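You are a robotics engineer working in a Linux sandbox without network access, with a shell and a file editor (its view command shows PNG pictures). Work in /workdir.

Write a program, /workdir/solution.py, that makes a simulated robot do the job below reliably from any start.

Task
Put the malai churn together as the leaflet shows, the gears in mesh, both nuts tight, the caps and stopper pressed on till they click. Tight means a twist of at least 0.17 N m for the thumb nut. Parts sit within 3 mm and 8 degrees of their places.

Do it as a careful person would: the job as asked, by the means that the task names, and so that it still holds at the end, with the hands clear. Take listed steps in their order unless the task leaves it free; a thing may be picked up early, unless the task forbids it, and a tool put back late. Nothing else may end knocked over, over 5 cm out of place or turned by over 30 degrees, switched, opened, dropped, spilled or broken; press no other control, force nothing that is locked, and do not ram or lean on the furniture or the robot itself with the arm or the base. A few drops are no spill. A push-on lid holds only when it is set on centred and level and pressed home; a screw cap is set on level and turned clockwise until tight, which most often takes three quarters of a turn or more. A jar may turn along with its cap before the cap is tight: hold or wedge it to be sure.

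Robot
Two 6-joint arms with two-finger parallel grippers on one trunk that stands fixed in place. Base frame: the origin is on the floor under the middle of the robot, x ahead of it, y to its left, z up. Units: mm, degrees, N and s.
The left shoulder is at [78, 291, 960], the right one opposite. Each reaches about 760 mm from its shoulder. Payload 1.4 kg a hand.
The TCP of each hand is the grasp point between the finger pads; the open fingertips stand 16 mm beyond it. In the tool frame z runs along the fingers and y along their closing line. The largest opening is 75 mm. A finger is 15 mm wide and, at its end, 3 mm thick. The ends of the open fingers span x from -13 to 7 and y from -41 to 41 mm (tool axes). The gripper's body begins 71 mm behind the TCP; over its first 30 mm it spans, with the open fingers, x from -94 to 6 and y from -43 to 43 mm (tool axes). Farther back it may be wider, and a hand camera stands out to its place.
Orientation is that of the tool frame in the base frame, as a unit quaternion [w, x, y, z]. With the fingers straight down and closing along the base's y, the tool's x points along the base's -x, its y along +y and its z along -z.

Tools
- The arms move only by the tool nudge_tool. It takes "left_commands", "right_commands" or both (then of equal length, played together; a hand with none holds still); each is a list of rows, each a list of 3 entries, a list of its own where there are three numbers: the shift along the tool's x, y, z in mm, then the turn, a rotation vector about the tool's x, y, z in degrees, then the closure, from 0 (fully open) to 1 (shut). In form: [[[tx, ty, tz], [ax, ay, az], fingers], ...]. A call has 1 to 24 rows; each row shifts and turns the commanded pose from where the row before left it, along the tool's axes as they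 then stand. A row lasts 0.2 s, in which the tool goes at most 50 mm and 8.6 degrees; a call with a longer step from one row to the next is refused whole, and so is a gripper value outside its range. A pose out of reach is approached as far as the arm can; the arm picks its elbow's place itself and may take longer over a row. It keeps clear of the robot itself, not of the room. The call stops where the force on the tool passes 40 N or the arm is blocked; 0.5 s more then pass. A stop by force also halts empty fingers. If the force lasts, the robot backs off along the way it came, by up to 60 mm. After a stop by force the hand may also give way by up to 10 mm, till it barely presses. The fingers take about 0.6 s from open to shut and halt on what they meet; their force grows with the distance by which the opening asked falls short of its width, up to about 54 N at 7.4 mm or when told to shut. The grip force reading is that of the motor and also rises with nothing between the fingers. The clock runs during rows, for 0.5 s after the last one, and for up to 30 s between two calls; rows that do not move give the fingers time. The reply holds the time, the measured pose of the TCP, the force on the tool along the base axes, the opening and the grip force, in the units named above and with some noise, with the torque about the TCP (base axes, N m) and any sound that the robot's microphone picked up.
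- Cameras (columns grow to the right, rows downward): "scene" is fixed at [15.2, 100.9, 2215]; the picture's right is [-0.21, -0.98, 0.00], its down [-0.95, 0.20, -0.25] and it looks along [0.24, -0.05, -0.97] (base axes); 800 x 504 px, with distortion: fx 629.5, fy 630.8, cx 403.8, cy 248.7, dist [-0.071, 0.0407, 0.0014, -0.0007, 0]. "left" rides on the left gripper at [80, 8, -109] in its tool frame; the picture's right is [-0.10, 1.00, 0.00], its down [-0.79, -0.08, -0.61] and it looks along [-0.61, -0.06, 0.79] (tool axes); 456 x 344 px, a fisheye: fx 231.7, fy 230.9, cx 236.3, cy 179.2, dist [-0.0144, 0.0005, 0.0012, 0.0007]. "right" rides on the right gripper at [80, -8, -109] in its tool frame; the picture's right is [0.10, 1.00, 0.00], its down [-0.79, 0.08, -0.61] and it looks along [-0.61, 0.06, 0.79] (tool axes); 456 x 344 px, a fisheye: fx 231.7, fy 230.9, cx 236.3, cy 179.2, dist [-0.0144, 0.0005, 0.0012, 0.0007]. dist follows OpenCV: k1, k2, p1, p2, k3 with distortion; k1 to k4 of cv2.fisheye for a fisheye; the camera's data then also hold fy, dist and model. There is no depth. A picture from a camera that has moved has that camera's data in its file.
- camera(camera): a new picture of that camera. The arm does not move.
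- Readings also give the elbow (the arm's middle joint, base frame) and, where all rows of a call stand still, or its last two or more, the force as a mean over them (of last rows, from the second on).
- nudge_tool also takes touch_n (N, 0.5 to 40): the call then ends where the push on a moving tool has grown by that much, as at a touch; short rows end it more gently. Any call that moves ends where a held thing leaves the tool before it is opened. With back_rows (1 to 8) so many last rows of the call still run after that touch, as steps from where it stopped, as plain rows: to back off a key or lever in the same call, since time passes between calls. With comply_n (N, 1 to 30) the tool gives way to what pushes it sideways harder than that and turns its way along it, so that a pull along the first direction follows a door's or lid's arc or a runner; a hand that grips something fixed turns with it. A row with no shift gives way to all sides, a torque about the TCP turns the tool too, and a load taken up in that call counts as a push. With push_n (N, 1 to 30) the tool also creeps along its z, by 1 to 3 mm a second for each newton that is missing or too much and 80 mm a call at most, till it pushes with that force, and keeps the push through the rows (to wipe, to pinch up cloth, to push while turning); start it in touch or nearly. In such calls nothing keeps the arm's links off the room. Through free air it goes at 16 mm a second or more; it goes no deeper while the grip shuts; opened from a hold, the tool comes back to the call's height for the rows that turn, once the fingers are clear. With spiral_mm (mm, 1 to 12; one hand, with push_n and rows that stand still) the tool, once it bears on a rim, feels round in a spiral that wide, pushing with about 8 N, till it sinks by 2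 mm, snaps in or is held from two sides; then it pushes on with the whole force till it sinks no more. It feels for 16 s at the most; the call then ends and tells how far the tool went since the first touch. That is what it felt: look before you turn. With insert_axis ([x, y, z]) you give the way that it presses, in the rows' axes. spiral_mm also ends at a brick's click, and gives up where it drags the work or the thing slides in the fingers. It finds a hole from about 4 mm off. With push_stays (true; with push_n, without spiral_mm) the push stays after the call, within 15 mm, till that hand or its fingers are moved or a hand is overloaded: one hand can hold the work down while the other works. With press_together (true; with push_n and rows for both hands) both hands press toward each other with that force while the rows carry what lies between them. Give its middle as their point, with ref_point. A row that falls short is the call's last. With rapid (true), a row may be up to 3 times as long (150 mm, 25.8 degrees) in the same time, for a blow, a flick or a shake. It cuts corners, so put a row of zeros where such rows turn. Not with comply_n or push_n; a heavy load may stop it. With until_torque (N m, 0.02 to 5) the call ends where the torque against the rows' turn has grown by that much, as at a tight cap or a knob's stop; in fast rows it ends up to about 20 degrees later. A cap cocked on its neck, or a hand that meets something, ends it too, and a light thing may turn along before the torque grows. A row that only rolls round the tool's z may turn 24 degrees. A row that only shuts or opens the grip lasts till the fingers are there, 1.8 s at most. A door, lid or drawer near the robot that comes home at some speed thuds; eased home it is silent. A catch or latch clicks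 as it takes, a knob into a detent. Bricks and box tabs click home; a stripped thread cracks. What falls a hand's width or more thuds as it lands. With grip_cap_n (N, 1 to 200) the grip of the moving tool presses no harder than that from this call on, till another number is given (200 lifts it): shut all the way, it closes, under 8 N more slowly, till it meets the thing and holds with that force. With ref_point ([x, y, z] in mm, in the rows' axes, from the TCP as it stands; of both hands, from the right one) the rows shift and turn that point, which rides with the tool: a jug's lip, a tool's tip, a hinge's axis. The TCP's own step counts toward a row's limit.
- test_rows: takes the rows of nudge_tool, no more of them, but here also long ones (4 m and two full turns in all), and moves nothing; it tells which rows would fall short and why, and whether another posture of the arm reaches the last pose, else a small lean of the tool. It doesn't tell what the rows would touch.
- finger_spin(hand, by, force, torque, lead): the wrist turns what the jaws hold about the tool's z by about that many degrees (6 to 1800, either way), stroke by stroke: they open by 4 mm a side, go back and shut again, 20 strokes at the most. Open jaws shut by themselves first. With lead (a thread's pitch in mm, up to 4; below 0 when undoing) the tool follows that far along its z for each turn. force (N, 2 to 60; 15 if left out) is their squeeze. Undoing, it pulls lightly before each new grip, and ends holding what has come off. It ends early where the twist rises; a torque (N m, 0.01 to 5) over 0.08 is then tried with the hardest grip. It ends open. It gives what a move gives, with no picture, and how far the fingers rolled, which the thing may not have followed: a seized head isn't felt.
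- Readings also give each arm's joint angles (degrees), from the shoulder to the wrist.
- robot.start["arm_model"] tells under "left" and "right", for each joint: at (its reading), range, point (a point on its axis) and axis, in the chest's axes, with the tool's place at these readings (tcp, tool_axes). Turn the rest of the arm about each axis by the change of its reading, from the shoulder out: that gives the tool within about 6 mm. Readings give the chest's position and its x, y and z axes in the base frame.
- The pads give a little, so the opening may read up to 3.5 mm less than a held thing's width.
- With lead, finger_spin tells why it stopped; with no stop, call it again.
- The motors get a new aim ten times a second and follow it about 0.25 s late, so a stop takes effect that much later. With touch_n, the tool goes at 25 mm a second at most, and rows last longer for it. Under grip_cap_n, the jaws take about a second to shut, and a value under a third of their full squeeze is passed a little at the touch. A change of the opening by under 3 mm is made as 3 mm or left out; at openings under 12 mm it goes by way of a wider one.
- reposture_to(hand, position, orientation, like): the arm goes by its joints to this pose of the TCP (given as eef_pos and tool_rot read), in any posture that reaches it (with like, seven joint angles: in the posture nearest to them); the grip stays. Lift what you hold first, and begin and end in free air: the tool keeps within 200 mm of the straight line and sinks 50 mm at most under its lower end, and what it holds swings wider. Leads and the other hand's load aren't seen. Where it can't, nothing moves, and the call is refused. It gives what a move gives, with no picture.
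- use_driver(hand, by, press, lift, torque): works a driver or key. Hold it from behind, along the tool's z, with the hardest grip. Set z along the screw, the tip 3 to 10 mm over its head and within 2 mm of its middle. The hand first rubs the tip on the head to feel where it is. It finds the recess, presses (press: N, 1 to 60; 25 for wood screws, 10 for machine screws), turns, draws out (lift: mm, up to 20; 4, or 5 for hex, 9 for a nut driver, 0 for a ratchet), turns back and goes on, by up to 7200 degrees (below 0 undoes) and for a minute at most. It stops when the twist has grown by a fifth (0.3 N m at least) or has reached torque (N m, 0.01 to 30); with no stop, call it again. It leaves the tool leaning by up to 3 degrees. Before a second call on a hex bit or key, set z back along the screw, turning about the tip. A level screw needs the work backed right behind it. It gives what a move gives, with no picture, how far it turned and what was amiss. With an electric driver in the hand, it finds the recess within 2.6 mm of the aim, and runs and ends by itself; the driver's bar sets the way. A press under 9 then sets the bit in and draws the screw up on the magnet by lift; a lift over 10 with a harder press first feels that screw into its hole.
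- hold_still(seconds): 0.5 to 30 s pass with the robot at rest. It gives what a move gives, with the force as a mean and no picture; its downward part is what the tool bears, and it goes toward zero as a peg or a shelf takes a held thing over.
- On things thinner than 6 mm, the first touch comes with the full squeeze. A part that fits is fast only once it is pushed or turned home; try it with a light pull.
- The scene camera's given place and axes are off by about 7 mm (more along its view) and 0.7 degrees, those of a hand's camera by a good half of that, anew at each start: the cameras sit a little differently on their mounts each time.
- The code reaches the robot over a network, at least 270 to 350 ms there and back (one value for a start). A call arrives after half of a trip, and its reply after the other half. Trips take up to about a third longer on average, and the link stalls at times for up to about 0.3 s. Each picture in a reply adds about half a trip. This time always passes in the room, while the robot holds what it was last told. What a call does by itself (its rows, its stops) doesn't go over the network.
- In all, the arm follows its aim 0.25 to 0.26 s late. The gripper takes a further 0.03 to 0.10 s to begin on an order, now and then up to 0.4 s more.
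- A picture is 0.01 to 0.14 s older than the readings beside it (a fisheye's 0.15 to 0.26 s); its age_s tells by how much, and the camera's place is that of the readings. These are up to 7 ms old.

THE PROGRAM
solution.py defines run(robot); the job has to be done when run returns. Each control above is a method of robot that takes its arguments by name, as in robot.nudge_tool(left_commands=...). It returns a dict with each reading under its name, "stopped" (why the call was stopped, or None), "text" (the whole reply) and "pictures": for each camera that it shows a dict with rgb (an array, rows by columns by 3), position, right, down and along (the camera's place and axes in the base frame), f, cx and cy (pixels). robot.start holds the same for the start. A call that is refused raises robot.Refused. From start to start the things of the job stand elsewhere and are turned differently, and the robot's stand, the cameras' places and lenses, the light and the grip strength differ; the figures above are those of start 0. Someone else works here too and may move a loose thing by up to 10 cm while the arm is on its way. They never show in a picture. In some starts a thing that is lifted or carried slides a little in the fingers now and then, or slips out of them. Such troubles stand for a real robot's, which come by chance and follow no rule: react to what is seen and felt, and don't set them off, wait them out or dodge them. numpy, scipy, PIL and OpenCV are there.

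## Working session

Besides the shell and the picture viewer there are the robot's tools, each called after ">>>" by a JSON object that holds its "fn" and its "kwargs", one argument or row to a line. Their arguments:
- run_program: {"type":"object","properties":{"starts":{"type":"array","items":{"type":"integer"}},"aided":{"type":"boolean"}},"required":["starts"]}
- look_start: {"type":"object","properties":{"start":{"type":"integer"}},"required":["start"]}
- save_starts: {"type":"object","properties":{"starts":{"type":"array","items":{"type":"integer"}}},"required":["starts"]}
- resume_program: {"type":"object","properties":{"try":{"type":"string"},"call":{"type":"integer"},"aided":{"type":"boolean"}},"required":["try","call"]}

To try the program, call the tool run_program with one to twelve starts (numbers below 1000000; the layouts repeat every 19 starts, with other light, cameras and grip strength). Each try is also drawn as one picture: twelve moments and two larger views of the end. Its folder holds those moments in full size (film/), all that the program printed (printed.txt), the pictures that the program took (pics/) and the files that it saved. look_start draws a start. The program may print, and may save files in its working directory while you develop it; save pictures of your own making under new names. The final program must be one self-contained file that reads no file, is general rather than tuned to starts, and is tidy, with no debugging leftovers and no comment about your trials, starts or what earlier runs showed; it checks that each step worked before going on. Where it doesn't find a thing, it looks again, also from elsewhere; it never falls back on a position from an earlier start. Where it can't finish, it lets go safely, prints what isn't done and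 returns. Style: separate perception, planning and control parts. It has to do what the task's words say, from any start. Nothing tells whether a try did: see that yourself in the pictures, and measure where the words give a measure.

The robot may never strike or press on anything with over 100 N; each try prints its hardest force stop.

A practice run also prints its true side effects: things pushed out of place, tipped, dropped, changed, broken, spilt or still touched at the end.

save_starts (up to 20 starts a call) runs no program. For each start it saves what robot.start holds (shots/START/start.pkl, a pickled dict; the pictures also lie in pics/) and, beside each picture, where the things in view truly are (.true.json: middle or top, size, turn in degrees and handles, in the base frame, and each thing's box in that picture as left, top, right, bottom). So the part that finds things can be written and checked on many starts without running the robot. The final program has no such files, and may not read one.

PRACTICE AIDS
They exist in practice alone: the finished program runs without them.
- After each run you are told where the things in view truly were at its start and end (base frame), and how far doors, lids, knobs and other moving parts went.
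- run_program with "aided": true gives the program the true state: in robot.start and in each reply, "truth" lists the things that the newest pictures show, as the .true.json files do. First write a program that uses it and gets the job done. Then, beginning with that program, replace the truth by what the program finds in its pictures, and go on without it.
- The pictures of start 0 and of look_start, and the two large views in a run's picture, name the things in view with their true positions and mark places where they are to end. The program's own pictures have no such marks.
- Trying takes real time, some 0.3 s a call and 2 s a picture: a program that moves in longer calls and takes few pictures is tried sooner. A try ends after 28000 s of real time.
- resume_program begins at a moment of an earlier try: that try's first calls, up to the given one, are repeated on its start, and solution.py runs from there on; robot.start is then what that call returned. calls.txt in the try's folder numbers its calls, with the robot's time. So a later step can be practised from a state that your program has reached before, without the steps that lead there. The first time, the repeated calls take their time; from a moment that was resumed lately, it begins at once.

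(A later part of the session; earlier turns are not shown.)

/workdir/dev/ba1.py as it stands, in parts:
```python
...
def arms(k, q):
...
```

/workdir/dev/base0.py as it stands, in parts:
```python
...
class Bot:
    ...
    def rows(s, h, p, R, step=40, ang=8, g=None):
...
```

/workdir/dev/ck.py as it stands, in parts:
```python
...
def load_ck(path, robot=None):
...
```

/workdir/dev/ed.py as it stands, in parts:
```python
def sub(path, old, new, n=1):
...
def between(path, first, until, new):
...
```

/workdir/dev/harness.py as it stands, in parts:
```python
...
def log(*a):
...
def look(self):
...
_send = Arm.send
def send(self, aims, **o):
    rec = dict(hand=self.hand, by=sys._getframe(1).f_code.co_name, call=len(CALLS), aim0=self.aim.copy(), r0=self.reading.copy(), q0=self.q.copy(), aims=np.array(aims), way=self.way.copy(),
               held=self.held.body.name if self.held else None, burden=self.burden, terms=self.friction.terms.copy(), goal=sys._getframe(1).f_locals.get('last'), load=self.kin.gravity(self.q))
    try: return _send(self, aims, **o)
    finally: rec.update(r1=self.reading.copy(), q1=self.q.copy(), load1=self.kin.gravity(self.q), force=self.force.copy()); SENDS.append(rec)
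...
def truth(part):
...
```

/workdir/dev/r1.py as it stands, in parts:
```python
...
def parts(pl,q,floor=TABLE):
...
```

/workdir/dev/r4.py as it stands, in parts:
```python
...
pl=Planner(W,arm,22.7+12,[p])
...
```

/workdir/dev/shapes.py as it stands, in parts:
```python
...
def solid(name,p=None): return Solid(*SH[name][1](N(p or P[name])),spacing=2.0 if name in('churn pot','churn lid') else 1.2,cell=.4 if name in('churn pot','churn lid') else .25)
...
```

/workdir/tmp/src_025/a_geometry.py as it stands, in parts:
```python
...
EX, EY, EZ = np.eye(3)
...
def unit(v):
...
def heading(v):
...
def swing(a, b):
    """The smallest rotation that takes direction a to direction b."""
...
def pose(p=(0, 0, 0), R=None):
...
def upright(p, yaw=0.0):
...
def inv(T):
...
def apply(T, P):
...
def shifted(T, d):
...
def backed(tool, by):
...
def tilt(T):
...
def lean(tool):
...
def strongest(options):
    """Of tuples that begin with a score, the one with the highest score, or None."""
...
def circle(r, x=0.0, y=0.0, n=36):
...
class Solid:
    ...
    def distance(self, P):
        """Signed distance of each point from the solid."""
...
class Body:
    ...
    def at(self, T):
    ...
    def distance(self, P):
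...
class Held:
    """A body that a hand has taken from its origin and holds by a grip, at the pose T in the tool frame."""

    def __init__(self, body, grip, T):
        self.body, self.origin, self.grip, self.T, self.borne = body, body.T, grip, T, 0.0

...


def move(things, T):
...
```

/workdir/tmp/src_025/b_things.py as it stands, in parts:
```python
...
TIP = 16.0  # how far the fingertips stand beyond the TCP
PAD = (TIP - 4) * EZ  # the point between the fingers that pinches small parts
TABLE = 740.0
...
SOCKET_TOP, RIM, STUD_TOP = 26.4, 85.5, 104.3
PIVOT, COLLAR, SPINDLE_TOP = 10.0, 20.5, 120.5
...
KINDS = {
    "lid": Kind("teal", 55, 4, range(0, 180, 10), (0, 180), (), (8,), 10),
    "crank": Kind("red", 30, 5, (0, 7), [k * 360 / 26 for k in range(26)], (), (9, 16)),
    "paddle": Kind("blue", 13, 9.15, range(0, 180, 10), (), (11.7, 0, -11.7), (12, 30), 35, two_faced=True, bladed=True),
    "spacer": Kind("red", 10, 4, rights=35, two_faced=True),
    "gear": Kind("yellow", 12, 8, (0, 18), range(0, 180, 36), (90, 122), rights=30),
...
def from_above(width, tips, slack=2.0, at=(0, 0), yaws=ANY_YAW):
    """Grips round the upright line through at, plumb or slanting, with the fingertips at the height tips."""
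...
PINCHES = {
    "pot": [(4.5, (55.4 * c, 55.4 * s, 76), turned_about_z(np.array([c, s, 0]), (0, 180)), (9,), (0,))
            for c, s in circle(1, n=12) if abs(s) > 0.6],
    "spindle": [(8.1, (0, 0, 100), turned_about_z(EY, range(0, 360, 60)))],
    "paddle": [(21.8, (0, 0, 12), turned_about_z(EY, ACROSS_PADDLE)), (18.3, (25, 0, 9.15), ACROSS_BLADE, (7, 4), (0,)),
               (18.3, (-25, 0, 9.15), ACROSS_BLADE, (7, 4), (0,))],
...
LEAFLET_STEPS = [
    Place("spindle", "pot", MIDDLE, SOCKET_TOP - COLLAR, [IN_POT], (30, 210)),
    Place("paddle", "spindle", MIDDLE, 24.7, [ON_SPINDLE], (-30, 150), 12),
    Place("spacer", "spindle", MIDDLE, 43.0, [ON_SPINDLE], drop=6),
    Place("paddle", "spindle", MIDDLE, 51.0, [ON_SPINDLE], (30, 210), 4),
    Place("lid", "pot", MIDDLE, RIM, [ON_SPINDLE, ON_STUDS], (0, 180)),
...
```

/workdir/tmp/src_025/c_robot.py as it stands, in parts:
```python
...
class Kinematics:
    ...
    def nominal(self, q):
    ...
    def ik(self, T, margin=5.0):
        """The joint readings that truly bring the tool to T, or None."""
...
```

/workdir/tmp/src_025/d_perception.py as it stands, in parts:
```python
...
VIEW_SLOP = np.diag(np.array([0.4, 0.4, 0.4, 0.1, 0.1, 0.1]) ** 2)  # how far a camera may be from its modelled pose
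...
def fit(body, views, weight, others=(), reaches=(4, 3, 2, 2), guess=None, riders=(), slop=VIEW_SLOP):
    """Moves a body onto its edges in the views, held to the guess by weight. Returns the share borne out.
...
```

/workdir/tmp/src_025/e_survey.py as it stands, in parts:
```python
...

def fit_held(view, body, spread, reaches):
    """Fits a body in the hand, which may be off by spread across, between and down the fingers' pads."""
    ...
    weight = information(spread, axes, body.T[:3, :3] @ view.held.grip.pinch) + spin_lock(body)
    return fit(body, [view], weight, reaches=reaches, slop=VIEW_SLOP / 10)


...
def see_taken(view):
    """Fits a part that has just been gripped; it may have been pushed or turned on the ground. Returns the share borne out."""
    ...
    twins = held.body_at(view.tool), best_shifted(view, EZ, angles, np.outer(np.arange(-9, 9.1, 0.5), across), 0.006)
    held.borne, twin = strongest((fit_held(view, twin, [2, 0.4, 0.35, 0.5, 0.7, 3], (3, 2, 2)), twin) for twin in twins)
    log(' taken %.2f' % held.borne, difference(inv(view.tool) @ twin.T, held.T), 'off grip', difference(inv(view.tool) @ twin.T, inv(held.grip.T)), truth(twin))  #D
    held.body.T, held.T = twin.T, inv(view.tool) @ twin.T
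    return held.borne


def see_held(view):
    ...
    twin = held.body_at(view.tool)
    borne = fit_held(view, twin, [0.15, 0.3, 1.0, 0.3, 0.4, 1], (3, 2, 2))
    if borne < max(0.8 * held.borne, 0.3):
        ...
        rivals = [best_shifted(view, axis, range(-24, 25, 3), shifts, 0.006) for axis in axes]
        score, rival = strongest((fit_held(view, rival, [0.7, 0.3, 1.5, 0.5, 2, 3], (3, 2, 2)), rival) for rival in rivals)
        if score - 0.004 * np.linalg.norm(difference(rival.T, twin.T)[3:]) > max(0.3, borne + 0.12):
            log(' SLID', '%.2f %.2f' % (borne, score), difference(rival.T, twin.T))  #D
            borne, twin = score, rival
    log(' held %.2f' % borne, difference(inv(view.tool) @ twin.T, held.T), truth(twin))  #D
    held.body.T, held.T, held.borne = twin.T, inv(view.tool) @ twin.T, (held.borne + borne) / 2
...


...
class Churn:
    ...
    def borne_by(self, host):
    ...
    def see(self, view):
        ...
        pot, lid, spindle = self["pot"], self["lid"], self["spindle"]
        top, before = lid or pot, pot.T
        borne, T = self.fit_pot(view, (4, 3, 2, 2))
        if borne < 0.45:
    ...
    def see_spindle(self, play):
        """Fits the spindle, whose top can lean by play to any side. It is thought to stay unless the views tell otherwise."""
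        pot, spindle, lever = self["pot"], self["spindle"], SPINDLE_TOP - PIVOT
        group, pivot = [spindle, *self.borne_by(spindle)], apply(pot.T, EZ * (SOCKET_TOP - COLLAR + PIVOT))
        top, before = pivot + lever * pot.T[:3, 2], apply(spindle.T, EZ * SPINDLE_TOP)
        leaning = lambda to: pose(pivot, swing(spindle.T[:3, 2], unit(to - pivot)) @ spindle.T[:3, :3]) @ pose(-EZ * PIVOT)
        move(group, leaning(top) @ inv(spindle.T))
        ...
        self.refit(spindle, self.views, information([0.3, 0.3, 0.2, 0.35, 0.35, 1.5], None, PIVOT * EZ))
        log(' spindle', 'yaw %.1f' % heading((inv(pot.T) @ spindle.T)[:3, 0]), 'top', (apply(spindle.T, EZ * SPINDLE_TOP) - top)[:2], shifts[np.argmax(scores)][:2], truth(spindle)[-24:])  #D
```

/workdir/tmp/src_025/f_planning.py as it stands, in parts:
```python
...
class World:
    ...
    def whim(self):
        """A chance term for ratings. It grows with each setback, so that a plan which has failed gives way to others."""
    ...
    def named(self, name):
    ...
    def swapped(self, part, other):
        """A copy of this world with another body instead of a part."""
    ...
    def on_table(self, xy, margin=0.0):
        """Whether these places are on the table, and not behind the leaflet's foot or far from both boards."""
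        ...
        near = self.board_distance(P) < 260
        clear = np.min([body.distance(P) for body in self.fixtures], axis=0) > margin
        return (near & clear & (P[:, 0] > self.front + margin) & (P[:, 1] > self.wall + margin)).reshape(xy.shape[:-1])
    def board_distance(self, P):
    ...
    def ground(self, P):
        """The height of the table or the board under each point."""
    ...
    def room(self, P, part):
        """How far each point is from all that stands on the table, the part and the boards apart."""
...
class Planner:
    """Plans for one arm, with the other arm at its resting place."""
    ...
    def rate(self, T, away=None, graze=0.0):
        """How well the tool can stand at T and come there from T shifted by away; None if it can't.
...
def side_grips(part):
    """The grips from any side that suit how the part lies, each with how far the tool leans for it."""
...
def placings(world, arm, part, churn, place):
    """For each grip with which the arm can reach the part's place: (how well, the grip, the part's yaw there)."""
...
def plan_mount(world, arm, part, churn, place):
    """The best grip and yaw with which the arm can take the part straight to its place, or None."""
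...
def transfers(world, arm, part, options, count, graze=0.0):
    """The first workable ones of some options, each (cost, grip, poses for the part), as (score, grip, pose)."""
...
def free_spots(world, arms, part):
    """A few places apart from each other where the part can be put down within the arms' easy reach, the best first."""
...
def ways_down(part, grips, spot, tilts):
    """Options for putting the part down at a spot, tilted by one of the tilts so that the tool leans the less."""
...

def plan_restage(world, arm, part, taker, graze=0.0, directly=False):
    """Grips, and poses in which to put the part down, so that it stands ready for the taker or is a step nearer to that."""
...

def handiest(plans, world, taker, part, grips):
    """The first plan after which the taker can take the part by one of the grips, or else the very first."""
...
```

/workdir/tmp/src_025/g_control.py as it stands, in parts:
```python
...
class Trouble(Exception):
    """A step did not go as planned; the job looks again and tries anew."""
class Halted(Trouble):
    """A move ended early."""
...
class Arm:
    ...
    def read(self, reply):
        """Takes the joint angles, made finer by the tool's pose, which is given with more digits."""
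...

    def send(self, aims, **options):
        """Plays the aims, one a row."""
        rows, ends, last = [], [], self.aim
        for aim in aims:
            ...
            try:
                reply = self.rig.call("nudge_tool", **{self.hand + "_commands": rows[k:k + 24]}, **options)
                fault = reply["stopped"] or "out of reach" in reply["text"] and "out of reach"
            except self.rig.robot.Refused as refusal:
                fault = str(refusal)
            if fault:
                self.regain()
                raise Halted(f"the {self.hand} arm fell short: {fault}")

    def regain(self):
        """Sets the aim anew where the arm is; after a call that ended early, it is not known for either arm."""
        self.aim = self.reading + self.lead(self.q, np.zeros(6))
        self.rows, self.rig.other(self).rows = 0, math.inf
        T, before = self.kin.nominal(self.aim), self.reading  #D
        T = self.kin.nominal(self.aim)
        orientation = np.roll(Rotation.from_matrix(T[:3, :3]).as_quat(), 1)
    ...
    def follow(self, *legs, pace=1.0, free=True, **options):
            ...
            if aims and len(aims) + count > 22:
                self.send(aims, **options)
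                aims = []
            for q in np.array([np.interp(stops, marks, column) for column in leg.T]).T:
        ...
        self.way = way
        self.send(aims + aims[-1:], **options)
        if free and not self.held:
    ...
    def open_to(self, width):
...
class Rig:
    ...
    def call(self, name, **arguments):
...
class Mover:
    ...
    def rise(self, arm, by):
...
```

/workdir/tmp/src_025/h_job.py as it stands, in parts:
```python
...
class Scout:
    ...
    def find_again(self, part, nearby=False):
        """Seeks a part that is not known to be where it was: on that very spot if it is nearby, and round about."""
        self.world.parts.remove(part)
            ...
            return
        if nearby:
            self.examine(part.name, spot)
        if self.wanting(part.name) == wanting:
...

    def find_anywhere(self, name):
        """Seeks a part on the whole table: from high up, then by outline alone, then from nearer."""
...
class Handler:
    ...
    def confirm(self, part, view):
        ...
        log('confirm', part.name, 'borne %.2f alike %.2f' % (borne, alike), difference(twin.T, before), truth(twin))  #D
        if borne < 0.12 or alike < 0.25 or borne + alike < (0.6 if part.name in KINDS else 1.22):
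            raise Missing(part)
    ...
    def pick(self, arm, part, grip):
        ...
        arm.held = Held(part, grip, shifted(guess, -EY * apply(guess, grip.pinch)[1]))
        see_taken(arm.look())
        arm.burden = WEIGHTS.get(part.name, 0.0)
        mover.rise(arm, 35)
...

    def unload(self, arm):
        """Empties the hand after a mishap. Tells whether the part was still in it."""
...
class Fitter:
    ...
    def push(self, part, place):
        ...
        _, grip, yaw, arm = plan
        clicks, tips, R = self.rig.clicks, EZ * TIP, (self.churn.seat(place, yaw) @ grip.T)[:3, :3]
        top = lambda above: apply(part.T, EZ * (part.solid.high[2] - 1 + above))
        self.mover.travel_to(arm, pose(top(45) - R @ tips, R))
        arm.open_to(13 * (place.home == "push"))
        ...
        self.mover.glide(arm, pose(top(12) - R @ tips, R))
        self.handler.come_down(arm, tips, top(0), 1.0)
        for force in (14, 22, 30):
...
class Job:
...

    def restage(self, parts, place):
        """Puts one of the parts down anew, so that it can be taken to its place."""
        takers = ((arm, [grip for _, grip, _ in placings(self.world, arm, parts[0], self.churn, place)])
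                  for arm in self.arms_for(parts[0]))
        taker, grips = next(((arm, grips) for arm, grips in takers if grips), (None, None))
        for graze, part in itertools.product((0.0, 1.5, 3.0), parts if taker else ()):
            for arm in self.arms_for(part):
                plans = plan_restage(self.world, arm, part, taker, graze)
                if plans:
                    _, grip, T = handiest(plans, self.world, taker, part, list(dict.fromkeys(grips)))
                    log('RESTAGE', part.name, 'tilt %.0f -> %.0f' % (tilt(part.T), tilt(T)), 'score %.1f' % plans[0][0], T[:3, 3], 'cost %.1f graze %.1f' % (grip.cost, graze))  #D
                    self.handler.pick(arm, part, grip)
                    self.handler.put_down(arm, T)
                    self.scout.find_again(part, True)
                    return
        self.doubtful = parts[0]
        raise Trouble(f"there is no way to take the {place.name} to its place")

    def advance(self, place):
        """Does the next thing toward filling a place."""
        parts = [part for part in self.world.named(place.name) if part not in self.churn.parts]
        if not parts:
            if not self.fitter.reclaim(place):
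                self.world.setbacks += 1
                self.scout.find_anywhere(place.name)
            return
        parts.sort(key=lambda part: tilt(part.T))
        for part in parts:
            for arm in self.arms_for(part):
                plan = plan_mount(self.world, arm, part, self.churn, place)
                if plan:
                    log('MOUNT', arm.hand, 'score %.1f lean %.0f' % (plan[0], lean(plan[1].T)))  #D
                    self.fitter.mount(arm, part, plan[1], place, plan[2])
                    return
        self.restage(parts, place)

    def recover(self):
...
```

View /workdir/tmp/a.png

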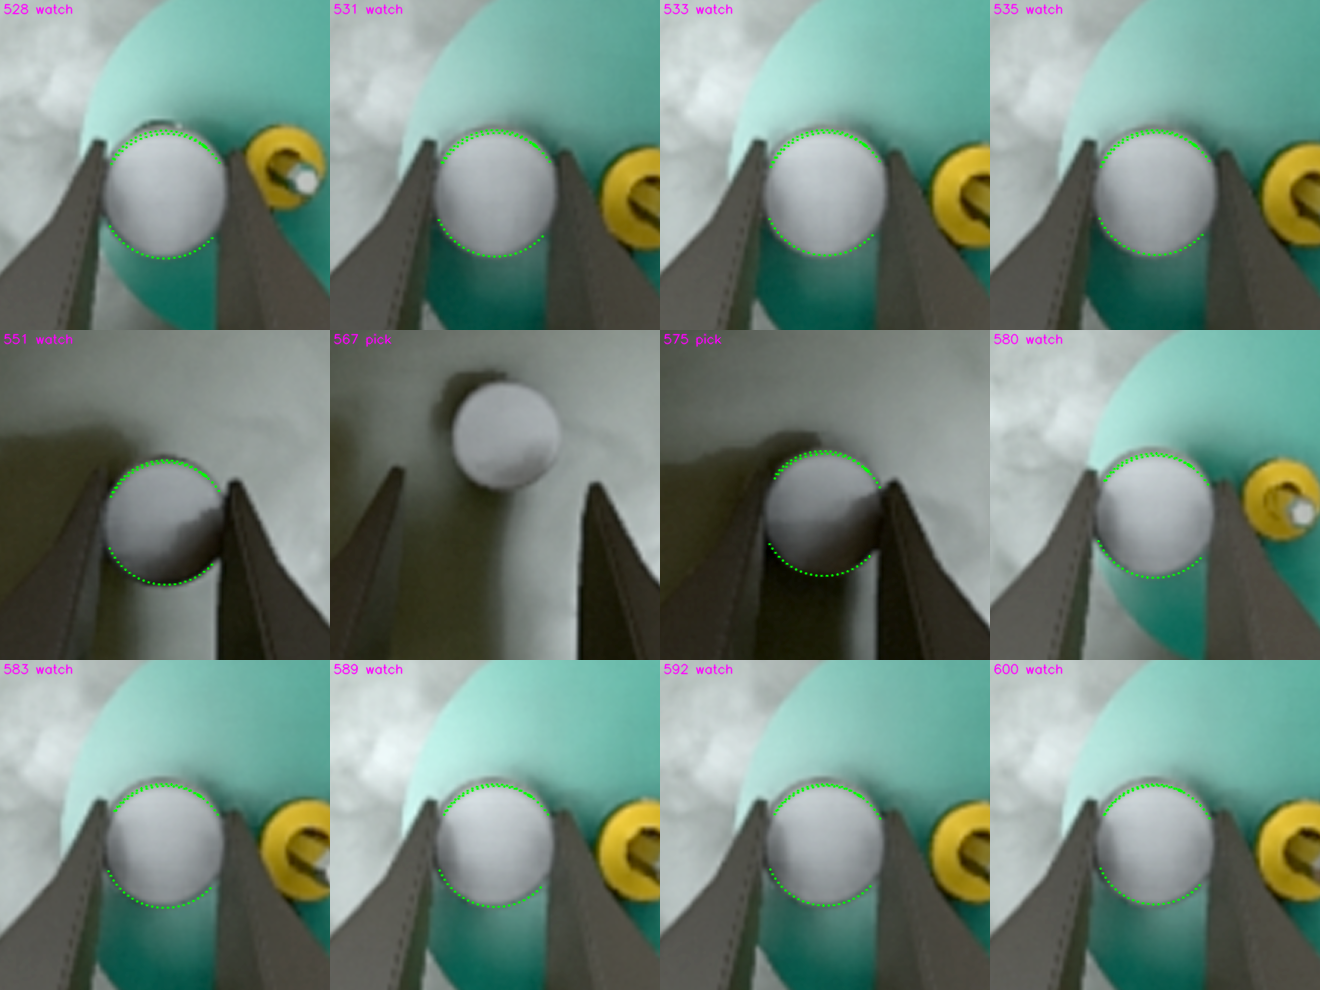

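```bash
cd /workdir; cat > /tmp/e4.py <<'EOF'
exec(open('/workdir/dev/ed.py').read())
# 1 anchored in-hand fit
sub(A,'''    """A body that a hand has taken from its origin and holds by a grip, at the pose T in the tool frame."""
''','''    """A body that a hand has taken from its origin and holds by a grip, at the pose T in the tool frame.

    The anchor is that pose as it was when the body last came to rest between the fingers."""
''')
sub(A,"self.body, self.origin, self.grip, self.T, self.borne = body, body.T, grip, T, 0.0","self.body, self.origin, self.grip, self.borne = body, body.T, grip, 0.0\n        self.T = self.anchor = T")
sub(S,"def fit_held(view, body, spread, reaches):","def fit_held(view, body, spread, guess=None):")
sub(S,"return fit(body, [view], weight, reaches=reaches, slop=VIEW_SLOP / 10)","return fit(body, [view], weight, (), (3, 2, 2), guess, slop=VIEW_SLOP / 10)")
sub(S,"[2, 0.4, 0.35, 0.5, 0.7, 3], (3, 2, 2))","[2, 0.4, 0.35, 0.5, 0.7, 3])")
sub(S,'''    held.body.T, held.T = twin.T, inv(view.tool) @ twin.T
''','''    held.body.T = twin.T
    held.T = held.anchor = inv(view.tool) @ twin.T
''')
sub(S,"[0.15, 0.3, 1.0, 0.3, 0.4, 1], (3, 2, 2))","[0.2, 0.3, 1.0, 0.4, 0.6, 1.3], view.tool @ held.anchor)")
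sub(S,"[0.7, 0.3, 1.5, 0.5, 2, 3], (3, 2, 2))","[0.7, 0.3, 1.5, 0.5, 2, 3])")
sub(S,"            borne, twin = score, rival\n","            borne, twin, held.anchor = score, rival, inv(view.tool) @ rival.T\n")
# 2 lid and pot stay concentric
sub(S,'''        top, before = lid or pot, pot.T
''','''        if lid:
            centred_pot = lid.T @ upright(-EZ * RIM, 180 * (lid.T[:3, 0] @ pot.T[:3, 0] < 0))
            move([pot, *(nut for nut in self.parts if nut.name == "nut")], centred_pot @ inv(pot.T))
        top, before = lid or pot, pot.T
''')
sub(S,'''        pot, spindle, lever = self["pot"], self["spindle"], SPINDLE_TOP - PIVOT
        group, pivot = [spindle, *self.borne_by(spindle)], apply(pot.T, EZ * (SOCKET_TOP - COLLAR + PIVOT))
        top, before = pivot + lever * pot.T[:3, 2], apply(spindle.T, EZ * SPINDLE_TOP)
''','''        lid, spindle, lever = self["lid"], self["spindle"], SPINDLE_TOP - PIVOT
        base = lid.T @ pose(-EZ * RIM) if lid else self["pot"].T
        group, pivot = [spindle, *self.borne_by(spindle)], apply(base, EZ * (SOCKET_TOP - COLLAR + PIVOT))
        top, before = pivot + lever * base[:3, 2], apply(spindle.T, EZ * SPINDLE_TOP)
''')
sub(S,"heading((inv(pot.T) @ spindle.T)[:3, 0]), 'top'","heading((inv(base) @ spindle.T)[:3, 0]), 'top'")
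# 3 confirm, search
sub(J,"if borne < 0.12 or alike < 0.25 or borne + alike < (0.6 if part.name in KINDS else 1.22):","if borne < (0.12 if alike > 0.25 else 0.45) or borne + alike < (0.55 if part.name in KINDS else 1.22):")
between(J,'''        if nearby:
            self.examine(part.name, spot)''','''    def find_anywhere''','''        ways = [lambda: self.search(part.name, self.look_at(spot, 110), 1), lambda: self.examine(part.name, spot)]
        for way in ways[::-1] if nearby else ways:
            if self.wanting(part.name) == wanting:
                way()

''')
sub(J,'''"""Seeks a part that is not known to be where it was: on that very spot if it is nearby, and round about."""''','''"""Seeks a part round about where it was and on that very spot, there first if it is thought to be nearby."""''')
sub(P,"clear = np.min([body.distance(P) for body in self.fixtures], axis=0) > margin","clear = np.min([body.distance(P) for body in self.fixtures], axis=0) > max(margin, 12)")
# 4, 5 restage order, drag
between(J,"    def restage(self, parts, place):","    def advance(",'''    def restage(self, parts, place):
        """Puts one of the parts down anew, so that it can be taken to its place. Tells whether there was a way to."""
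        takers = ((arm, [grip for _, grip, _ in placings(self.world, arm, parts[0], self.churn, place)])
                  for arm in self.arms_for(parts[0]))
        taker, grips = next(((arm, grips) for arm, grips in takers if grips), (None, None))
        if taker is None:
            raise Trouble(f"neither arm reaches the {place.name}'s place")
        ways = (plan_upright, 0.0), (plan_upright, 1.5), (plan_sideways, 0.0), (plan_upright, 3.0), (plan_sideways, 2.5)
        for (planning, graze), part in itertools.product(ways, parts):
            for arm in self.arms_for(part):
                plans = planning(self.world, arm, part, taker, graze)
                if plans:
                    _, grip, T = handiest(plans, self.world, taker, part, list(dict.fromkeys(grips)))
                    log('RESTAGE', part.name, 'tilt %.0f -> %.0f' % (tilt(part.T), tilt(T)), 'score %.1f' % plans[0][0], T[:3, 3], 'cost %.1f graze %.1f' % (grip.cost, graze))  #D
                    self.handler.pick(arm, part, grip)
                    self.handler.put_down(arm, T)
                    self.scout.find_again(part, True)
                    return True
        return False

    def draw_out(self, part):
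        """Drags a part that no grip gets at to where one does."""
        for arm in self.arms_for(part):
            plan = plan_drag(self.world, arm, part)
            if plan:
                log('RESTAGE by dragging', part.name, plan[0], plan[2], 'lean %.0f' % lean(plan[1]))  #D
                self.handler.drag(arm, part, *plan[1:])
                self.scout.find_again(part, True)
                return
        self.doubtful = part
        raise Trouble(f"there is no way to take the {part.name} to its place")

''')
sub(J,'''        self.restage(parts, place)
''','''        if not self.restage(parts, place):
            self.draw_out(parts[0])
''')
between(P,"def plan_restage(","def handiest(",'''def plan_upright(world, arm, part, taker, graze=0.0, count=6):
    """Grips, and poses in which to put the part down within the taker's reach so that it comes to stand on its foot."""
    grips, tilts = list(side_grips(part)), range(0, KINDS[part.name].rights + 1, 5)
    spots = itertools.islice(free_spots(world, [arm, taker], part), count)
    return next(filter(None, (transfers(world, arm, part, ways_down(part, grips, spot, tilts), count, graze) for spot in spots)), [])


def plan_sideways(world, arm, part, taker, graze=0.0):
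    """Likewise for laying the part on its side, such that the taker can then set it upright."""
    grips = list(side_grips(part))
    for spot in free_spots(world, [arm, taker], part) if KINDS[part.name].sides else ():
        for option in transfers(world, arm, part, ways_down(part, grips, spot, (80, 90, 100)), 4, graze)[:12]:
            T = option[2]
            lying = part.at(pose(T[:3, 3], swing(T[:3, 2], unit(T[:3, 2] * [1, 1, 0])) @ T[:3, :3]))
            if plan_upright(world.swapped(part, lying), taker, lying, taker, count=1):
                return [option]
    return []


def plan_drag(world, arm, part):
    """A pose with the shut fingertips on the part's top, and a shift that brings it within more grips, or None."""
    P = apply(part.T, part.solid.points)
    top, grips = P[P[:, 2] > P[:, 2].max() - 1].mean(0), [grip for grip, _ in side_grips(part)]
    grips, plans = grips[::len(grips) // 60 + 1], []
    shut, opened = Planner(world, arm, 0.0, [part]), Planner(world, arm, PINCHES[part.name][0][0] + 12, [part])
    tools = [pose(top - R @ TIPS, R) for R in (grip.T[:3, :3] for grip in from_above(0, 0))]
    tools = [tool for tool in tools if shut.rate(tool) is not None]
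    for shift in np.vstack([np.c_[circle(distance, n=12), np.zeros(12)] for distance in (14, 28, 50)]):
        swept = np.vstack([P[::4] + shift * share + EZ for share in (0.33, 0.67, 1)])
        level = world.ground(top + shift[None]) == world.ground(top[None])
        clear = world.board_distance(swept).min() > 0 and world.room(swept, part).min() > 1
        if level and clear and world.on_table(P[:, :2] + shift[:2], 8).all():
            tool = next((tool for tool in tools if shut.rate(shifted(tool, shift)) is not None), None)
            count = sum(opened.rate(shifted(part.T, shift) @ grip.T) is not None for grip in grips)
            if count and tool is not None:
                plans.append((math.log(count) - np.linalg.norm(shift) / 30 + world.whim() / 4, tool, shift))
    return strongest(plans)


''')
sub(B,"PAD = (TIP - 4) * EZ  # the point between the fingers that pinches small parts","TIPS, PAD = TIP * EZ, (TIP - 4) * EZ  # the points between the fingertips, and between the pads that pinch small parts")
sub(J,'''        clicks, tips, R = self.rig.clicks, EZ * TIP, (self''','''        clicks, R = self.rig.clicks, (self''')
sub(J,"R @ tips","R @ TIPS",2); sub(J,"come_down(arm, tips,","come_down(arm, TIPS,")
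sub(J,'''    def unload(self, arm):''','''    def drag(self, arm, part, tool, shift):
        """Sets the shut fingertips on a part's top, and draws it along the ground."""
        thought = part.middle
        self.mover.travel_to(arm, backed(tool, 30))
        arm.open_to(0)
        self.confirm(part, arm.look())
        tool = shifted(tool, part.middle - thought)
        self.mover.glide(arm, shifted(tool, EZ * 4))
        self.come_down(arm, TIPS, apply(tool, TIPS), 0.5)
        start = apply(arm.T, TIPS)
        log(' drag from', start - apply(tool, TIPS), arm.force)  #D
        self.mover.glide(arm, shifted(tool, shift + 3 * unit(shift) - 4 * EZ), 0.15, False)
        part.T = shifted(part.T, (apply(arm.T, TIPS) - start) * [1, 1, 0])
        log(' drag to', apply(arm.T, TIPS) - apply(tool, TIPS), arm.force, truth(part))  #D
        self.mover.rise(arm, 30)

    def unload(self, arm):''')
# 6 bad grip of a large part
sub(J,'''        see_taken(arm.look())
''','''        if see_taken(arm.look()) < 0.25 and part.solid.radius > 30:
            self.let_go(arm, 12)
            self.withdraw(arm)
            raise Missing(part)
''')
# 7 out of reach
between(G,"    def send(self, aims, **options):","        rows, ends, last",'''    def send(self, aims, strict=False, **options):
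        """Plays the aims, one a row. Unless strict, an aim may be out of reach: it often lies well beyond the arm."""
''')
between(G,"            try:\n                reply = self.rig.call(\"nudge_tool\"","    def regain(self):",'''            try:
                reply = self.rig.call("nudge_tool", **{self.hand + "_commands": rows[k:k + 24]}, **options)
                stopped, short = reply["stopped"], "out of reach" in reply["text"]
                if short: log('   SHORT', reply["text"][max(0, reply["text"].index("out of reach") - 100):][:260])  #D
            except self.rig.robot.Refused as refusal:
                stopped, short = str(refusal), True
            if stopped or short:
                self.regain()
                if stopped or strict:
                    raise Halted(f"the {self.hand} arm fell short: {stopped or 'out of reach'}")
                return

''')
sub(G,"                self.send(aims, **options)\n","                self.send(aims, True, **options)\n")
sub(G,"self.send(aims + aims[-1:], **options)","self.send(aims + aims[-1:], True, **options)")
sub(G,"        T, before = self.kin.nominal(self.aim), self.reading  #D\n","        before = self.reading  #D\n")
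EOF
python3 /tmp/e4.py; sed -i 's/def send(self, aims, \*\*o):/def send(self, aims, *a, **o):/; s/return _send(self, aims, \*\*o)/return _send(self, aims, *a, **o)/' dev/harness.py; cat dev/p9.py | head -30; cat >> dev/r4.py <<'EOF'
t0=time.time(); pl=plan_drag(W,arm,p); print(pl and (pl[0],pl[2],lean(pl[1]),arm.kin.ik(pl[1])),time.time()-t0)
p.T=shifted(p.T,pl[2]); print(plan_mount(W,arm,p,job.churn,LEAFLET_STEPS[5]), [x[0] for x in plan_upright(W,arm,p,arm)[:3]])
job=load_ck('/workdir/runs/025_start18/ck_334.pkl'); W=job.world; p=W.named('ring')[0]; arm=job.rig.arms[1]
for g in (0,1.5,3): print(g,[(round(x[0],1),round(tilt(x[2]))) for x in plan_upright(W,arm,p,arm,g)[:3]],[(round(x[0],1),round(tilt(x[2]))) for x in plan_sideways(W,arm,p,arm,g)[:3]])
EOF
python3 dev/r4.py | tail -5
```

```text
def lagt(arm): return (arm.aim - arm.reading - arm.lead(arm.q, np.array([0,0,0,0,0,1.])))[5] * Arm.STIFFNESS[5]
def pots(): return [(t['centre'], t['yaw']) for t in ROBOT[0].truth['churn pot']]
def picture_file(d, v):
    d = getattr(v, 'folder', d); v.folder = d
    fs = sorted((f for f in glob.glob(d + '/pics/*.png') if not f.split('/')[-1].startswith('000')), key=lambda f: int(f.split('/')[-1].split('_')[0]))
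    return fs[v.index]
def run(robot):
    job = load_ck('/workdir/runs/020_start7/ck_161.pkl', robot)
    arm, churn, place = job.rig.arms[1], job.churn, LEAFLET_STEPS[8]
    nut = [p for p in job.world.parts if p.name == 'nut' and p.middle[2] > 800][0]
    arm.open_to(47)
    for n, torques in enumerate(([0.1, 0.15, 0.2, 0.25, 0.3], [0.25, 0.35, 0.45, 0.55, 0.7, 0.85, 1.0])):
        churn.see(arm.look(), True)
        point = churn.seat(place, 0)[:3, 3]; point[2] += 4 + TIP
        stroke = Planner(job.world, arm, 47, [nut]).stroke(point)
        job.mover.rise(arm, 8)
        arm.follow([stroke[4]], free=False); arm.follow(stroke[5:7], free=False)
        arm.relax(); churn.see(arm.look())
        point[:2] = churn.seat(place, 0)[:2, 3]
        arm.trim(0 * EZ, point, within=0.6)
        arm.closure = 1.0; arm.send([arm.aim], grip_cap_n=200)
        log(' shut', arm.T[:3, 3] - point, arm.width, CALLS[-1][2][arm.hand + '_finger_force'], truth(nut), pots())
        point = arm.T[:3, 3]; R0 = arm.T[:3, :3]
        for torque in torques:
            for rep in range(5):
                before = arm.T
                q = arm.kin.ik(pose(point, rot(EZ * (difference(arm.T, pose(point, R0))[5] - 1.0)) @ R0), 0)
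                way = np.clip((q - arm.q) * 5, -1, 1) * [1, .5, .5, 0, 0, 0]; way[5] = 1
                aim = q + arm.lead(q, way)
                aim[5] = arm.reading[5] + arm.lead(q, way)[5] + torque / Arm.STIFFNESS[5]
ring in board [-152.5   -67.76    1.91] front 175.0 foot [  60.  -300.   919.1]
Counter({'at slab': 50, 'at ik far': 32, 'at ik j3': 18, 'at board': 14, 'at ik j6': 5, 'at nut': 1})
306 Counter({'at slab': 126, 'at ik far': 103, 'at ik j3': 39, 'at board': 20, 'at ik j6': 14, 'at nut': 3, 'at spindle cap': 1})
None 0.7881097793579102Traceback (most recent call last):
  File "/workdir/dev/r4.py", line 17, in <module>
    p.T=shifted(p.T,pl[2]); print(plan_mount(W,arm,p,job.churn,LEAFLET_STEPS[5]), [x[0] for x in plan_upright(W,arm,p,arm)[:3]])
                    ~~^^^
TypeError: 'NoneType' object is not subscriptable
```

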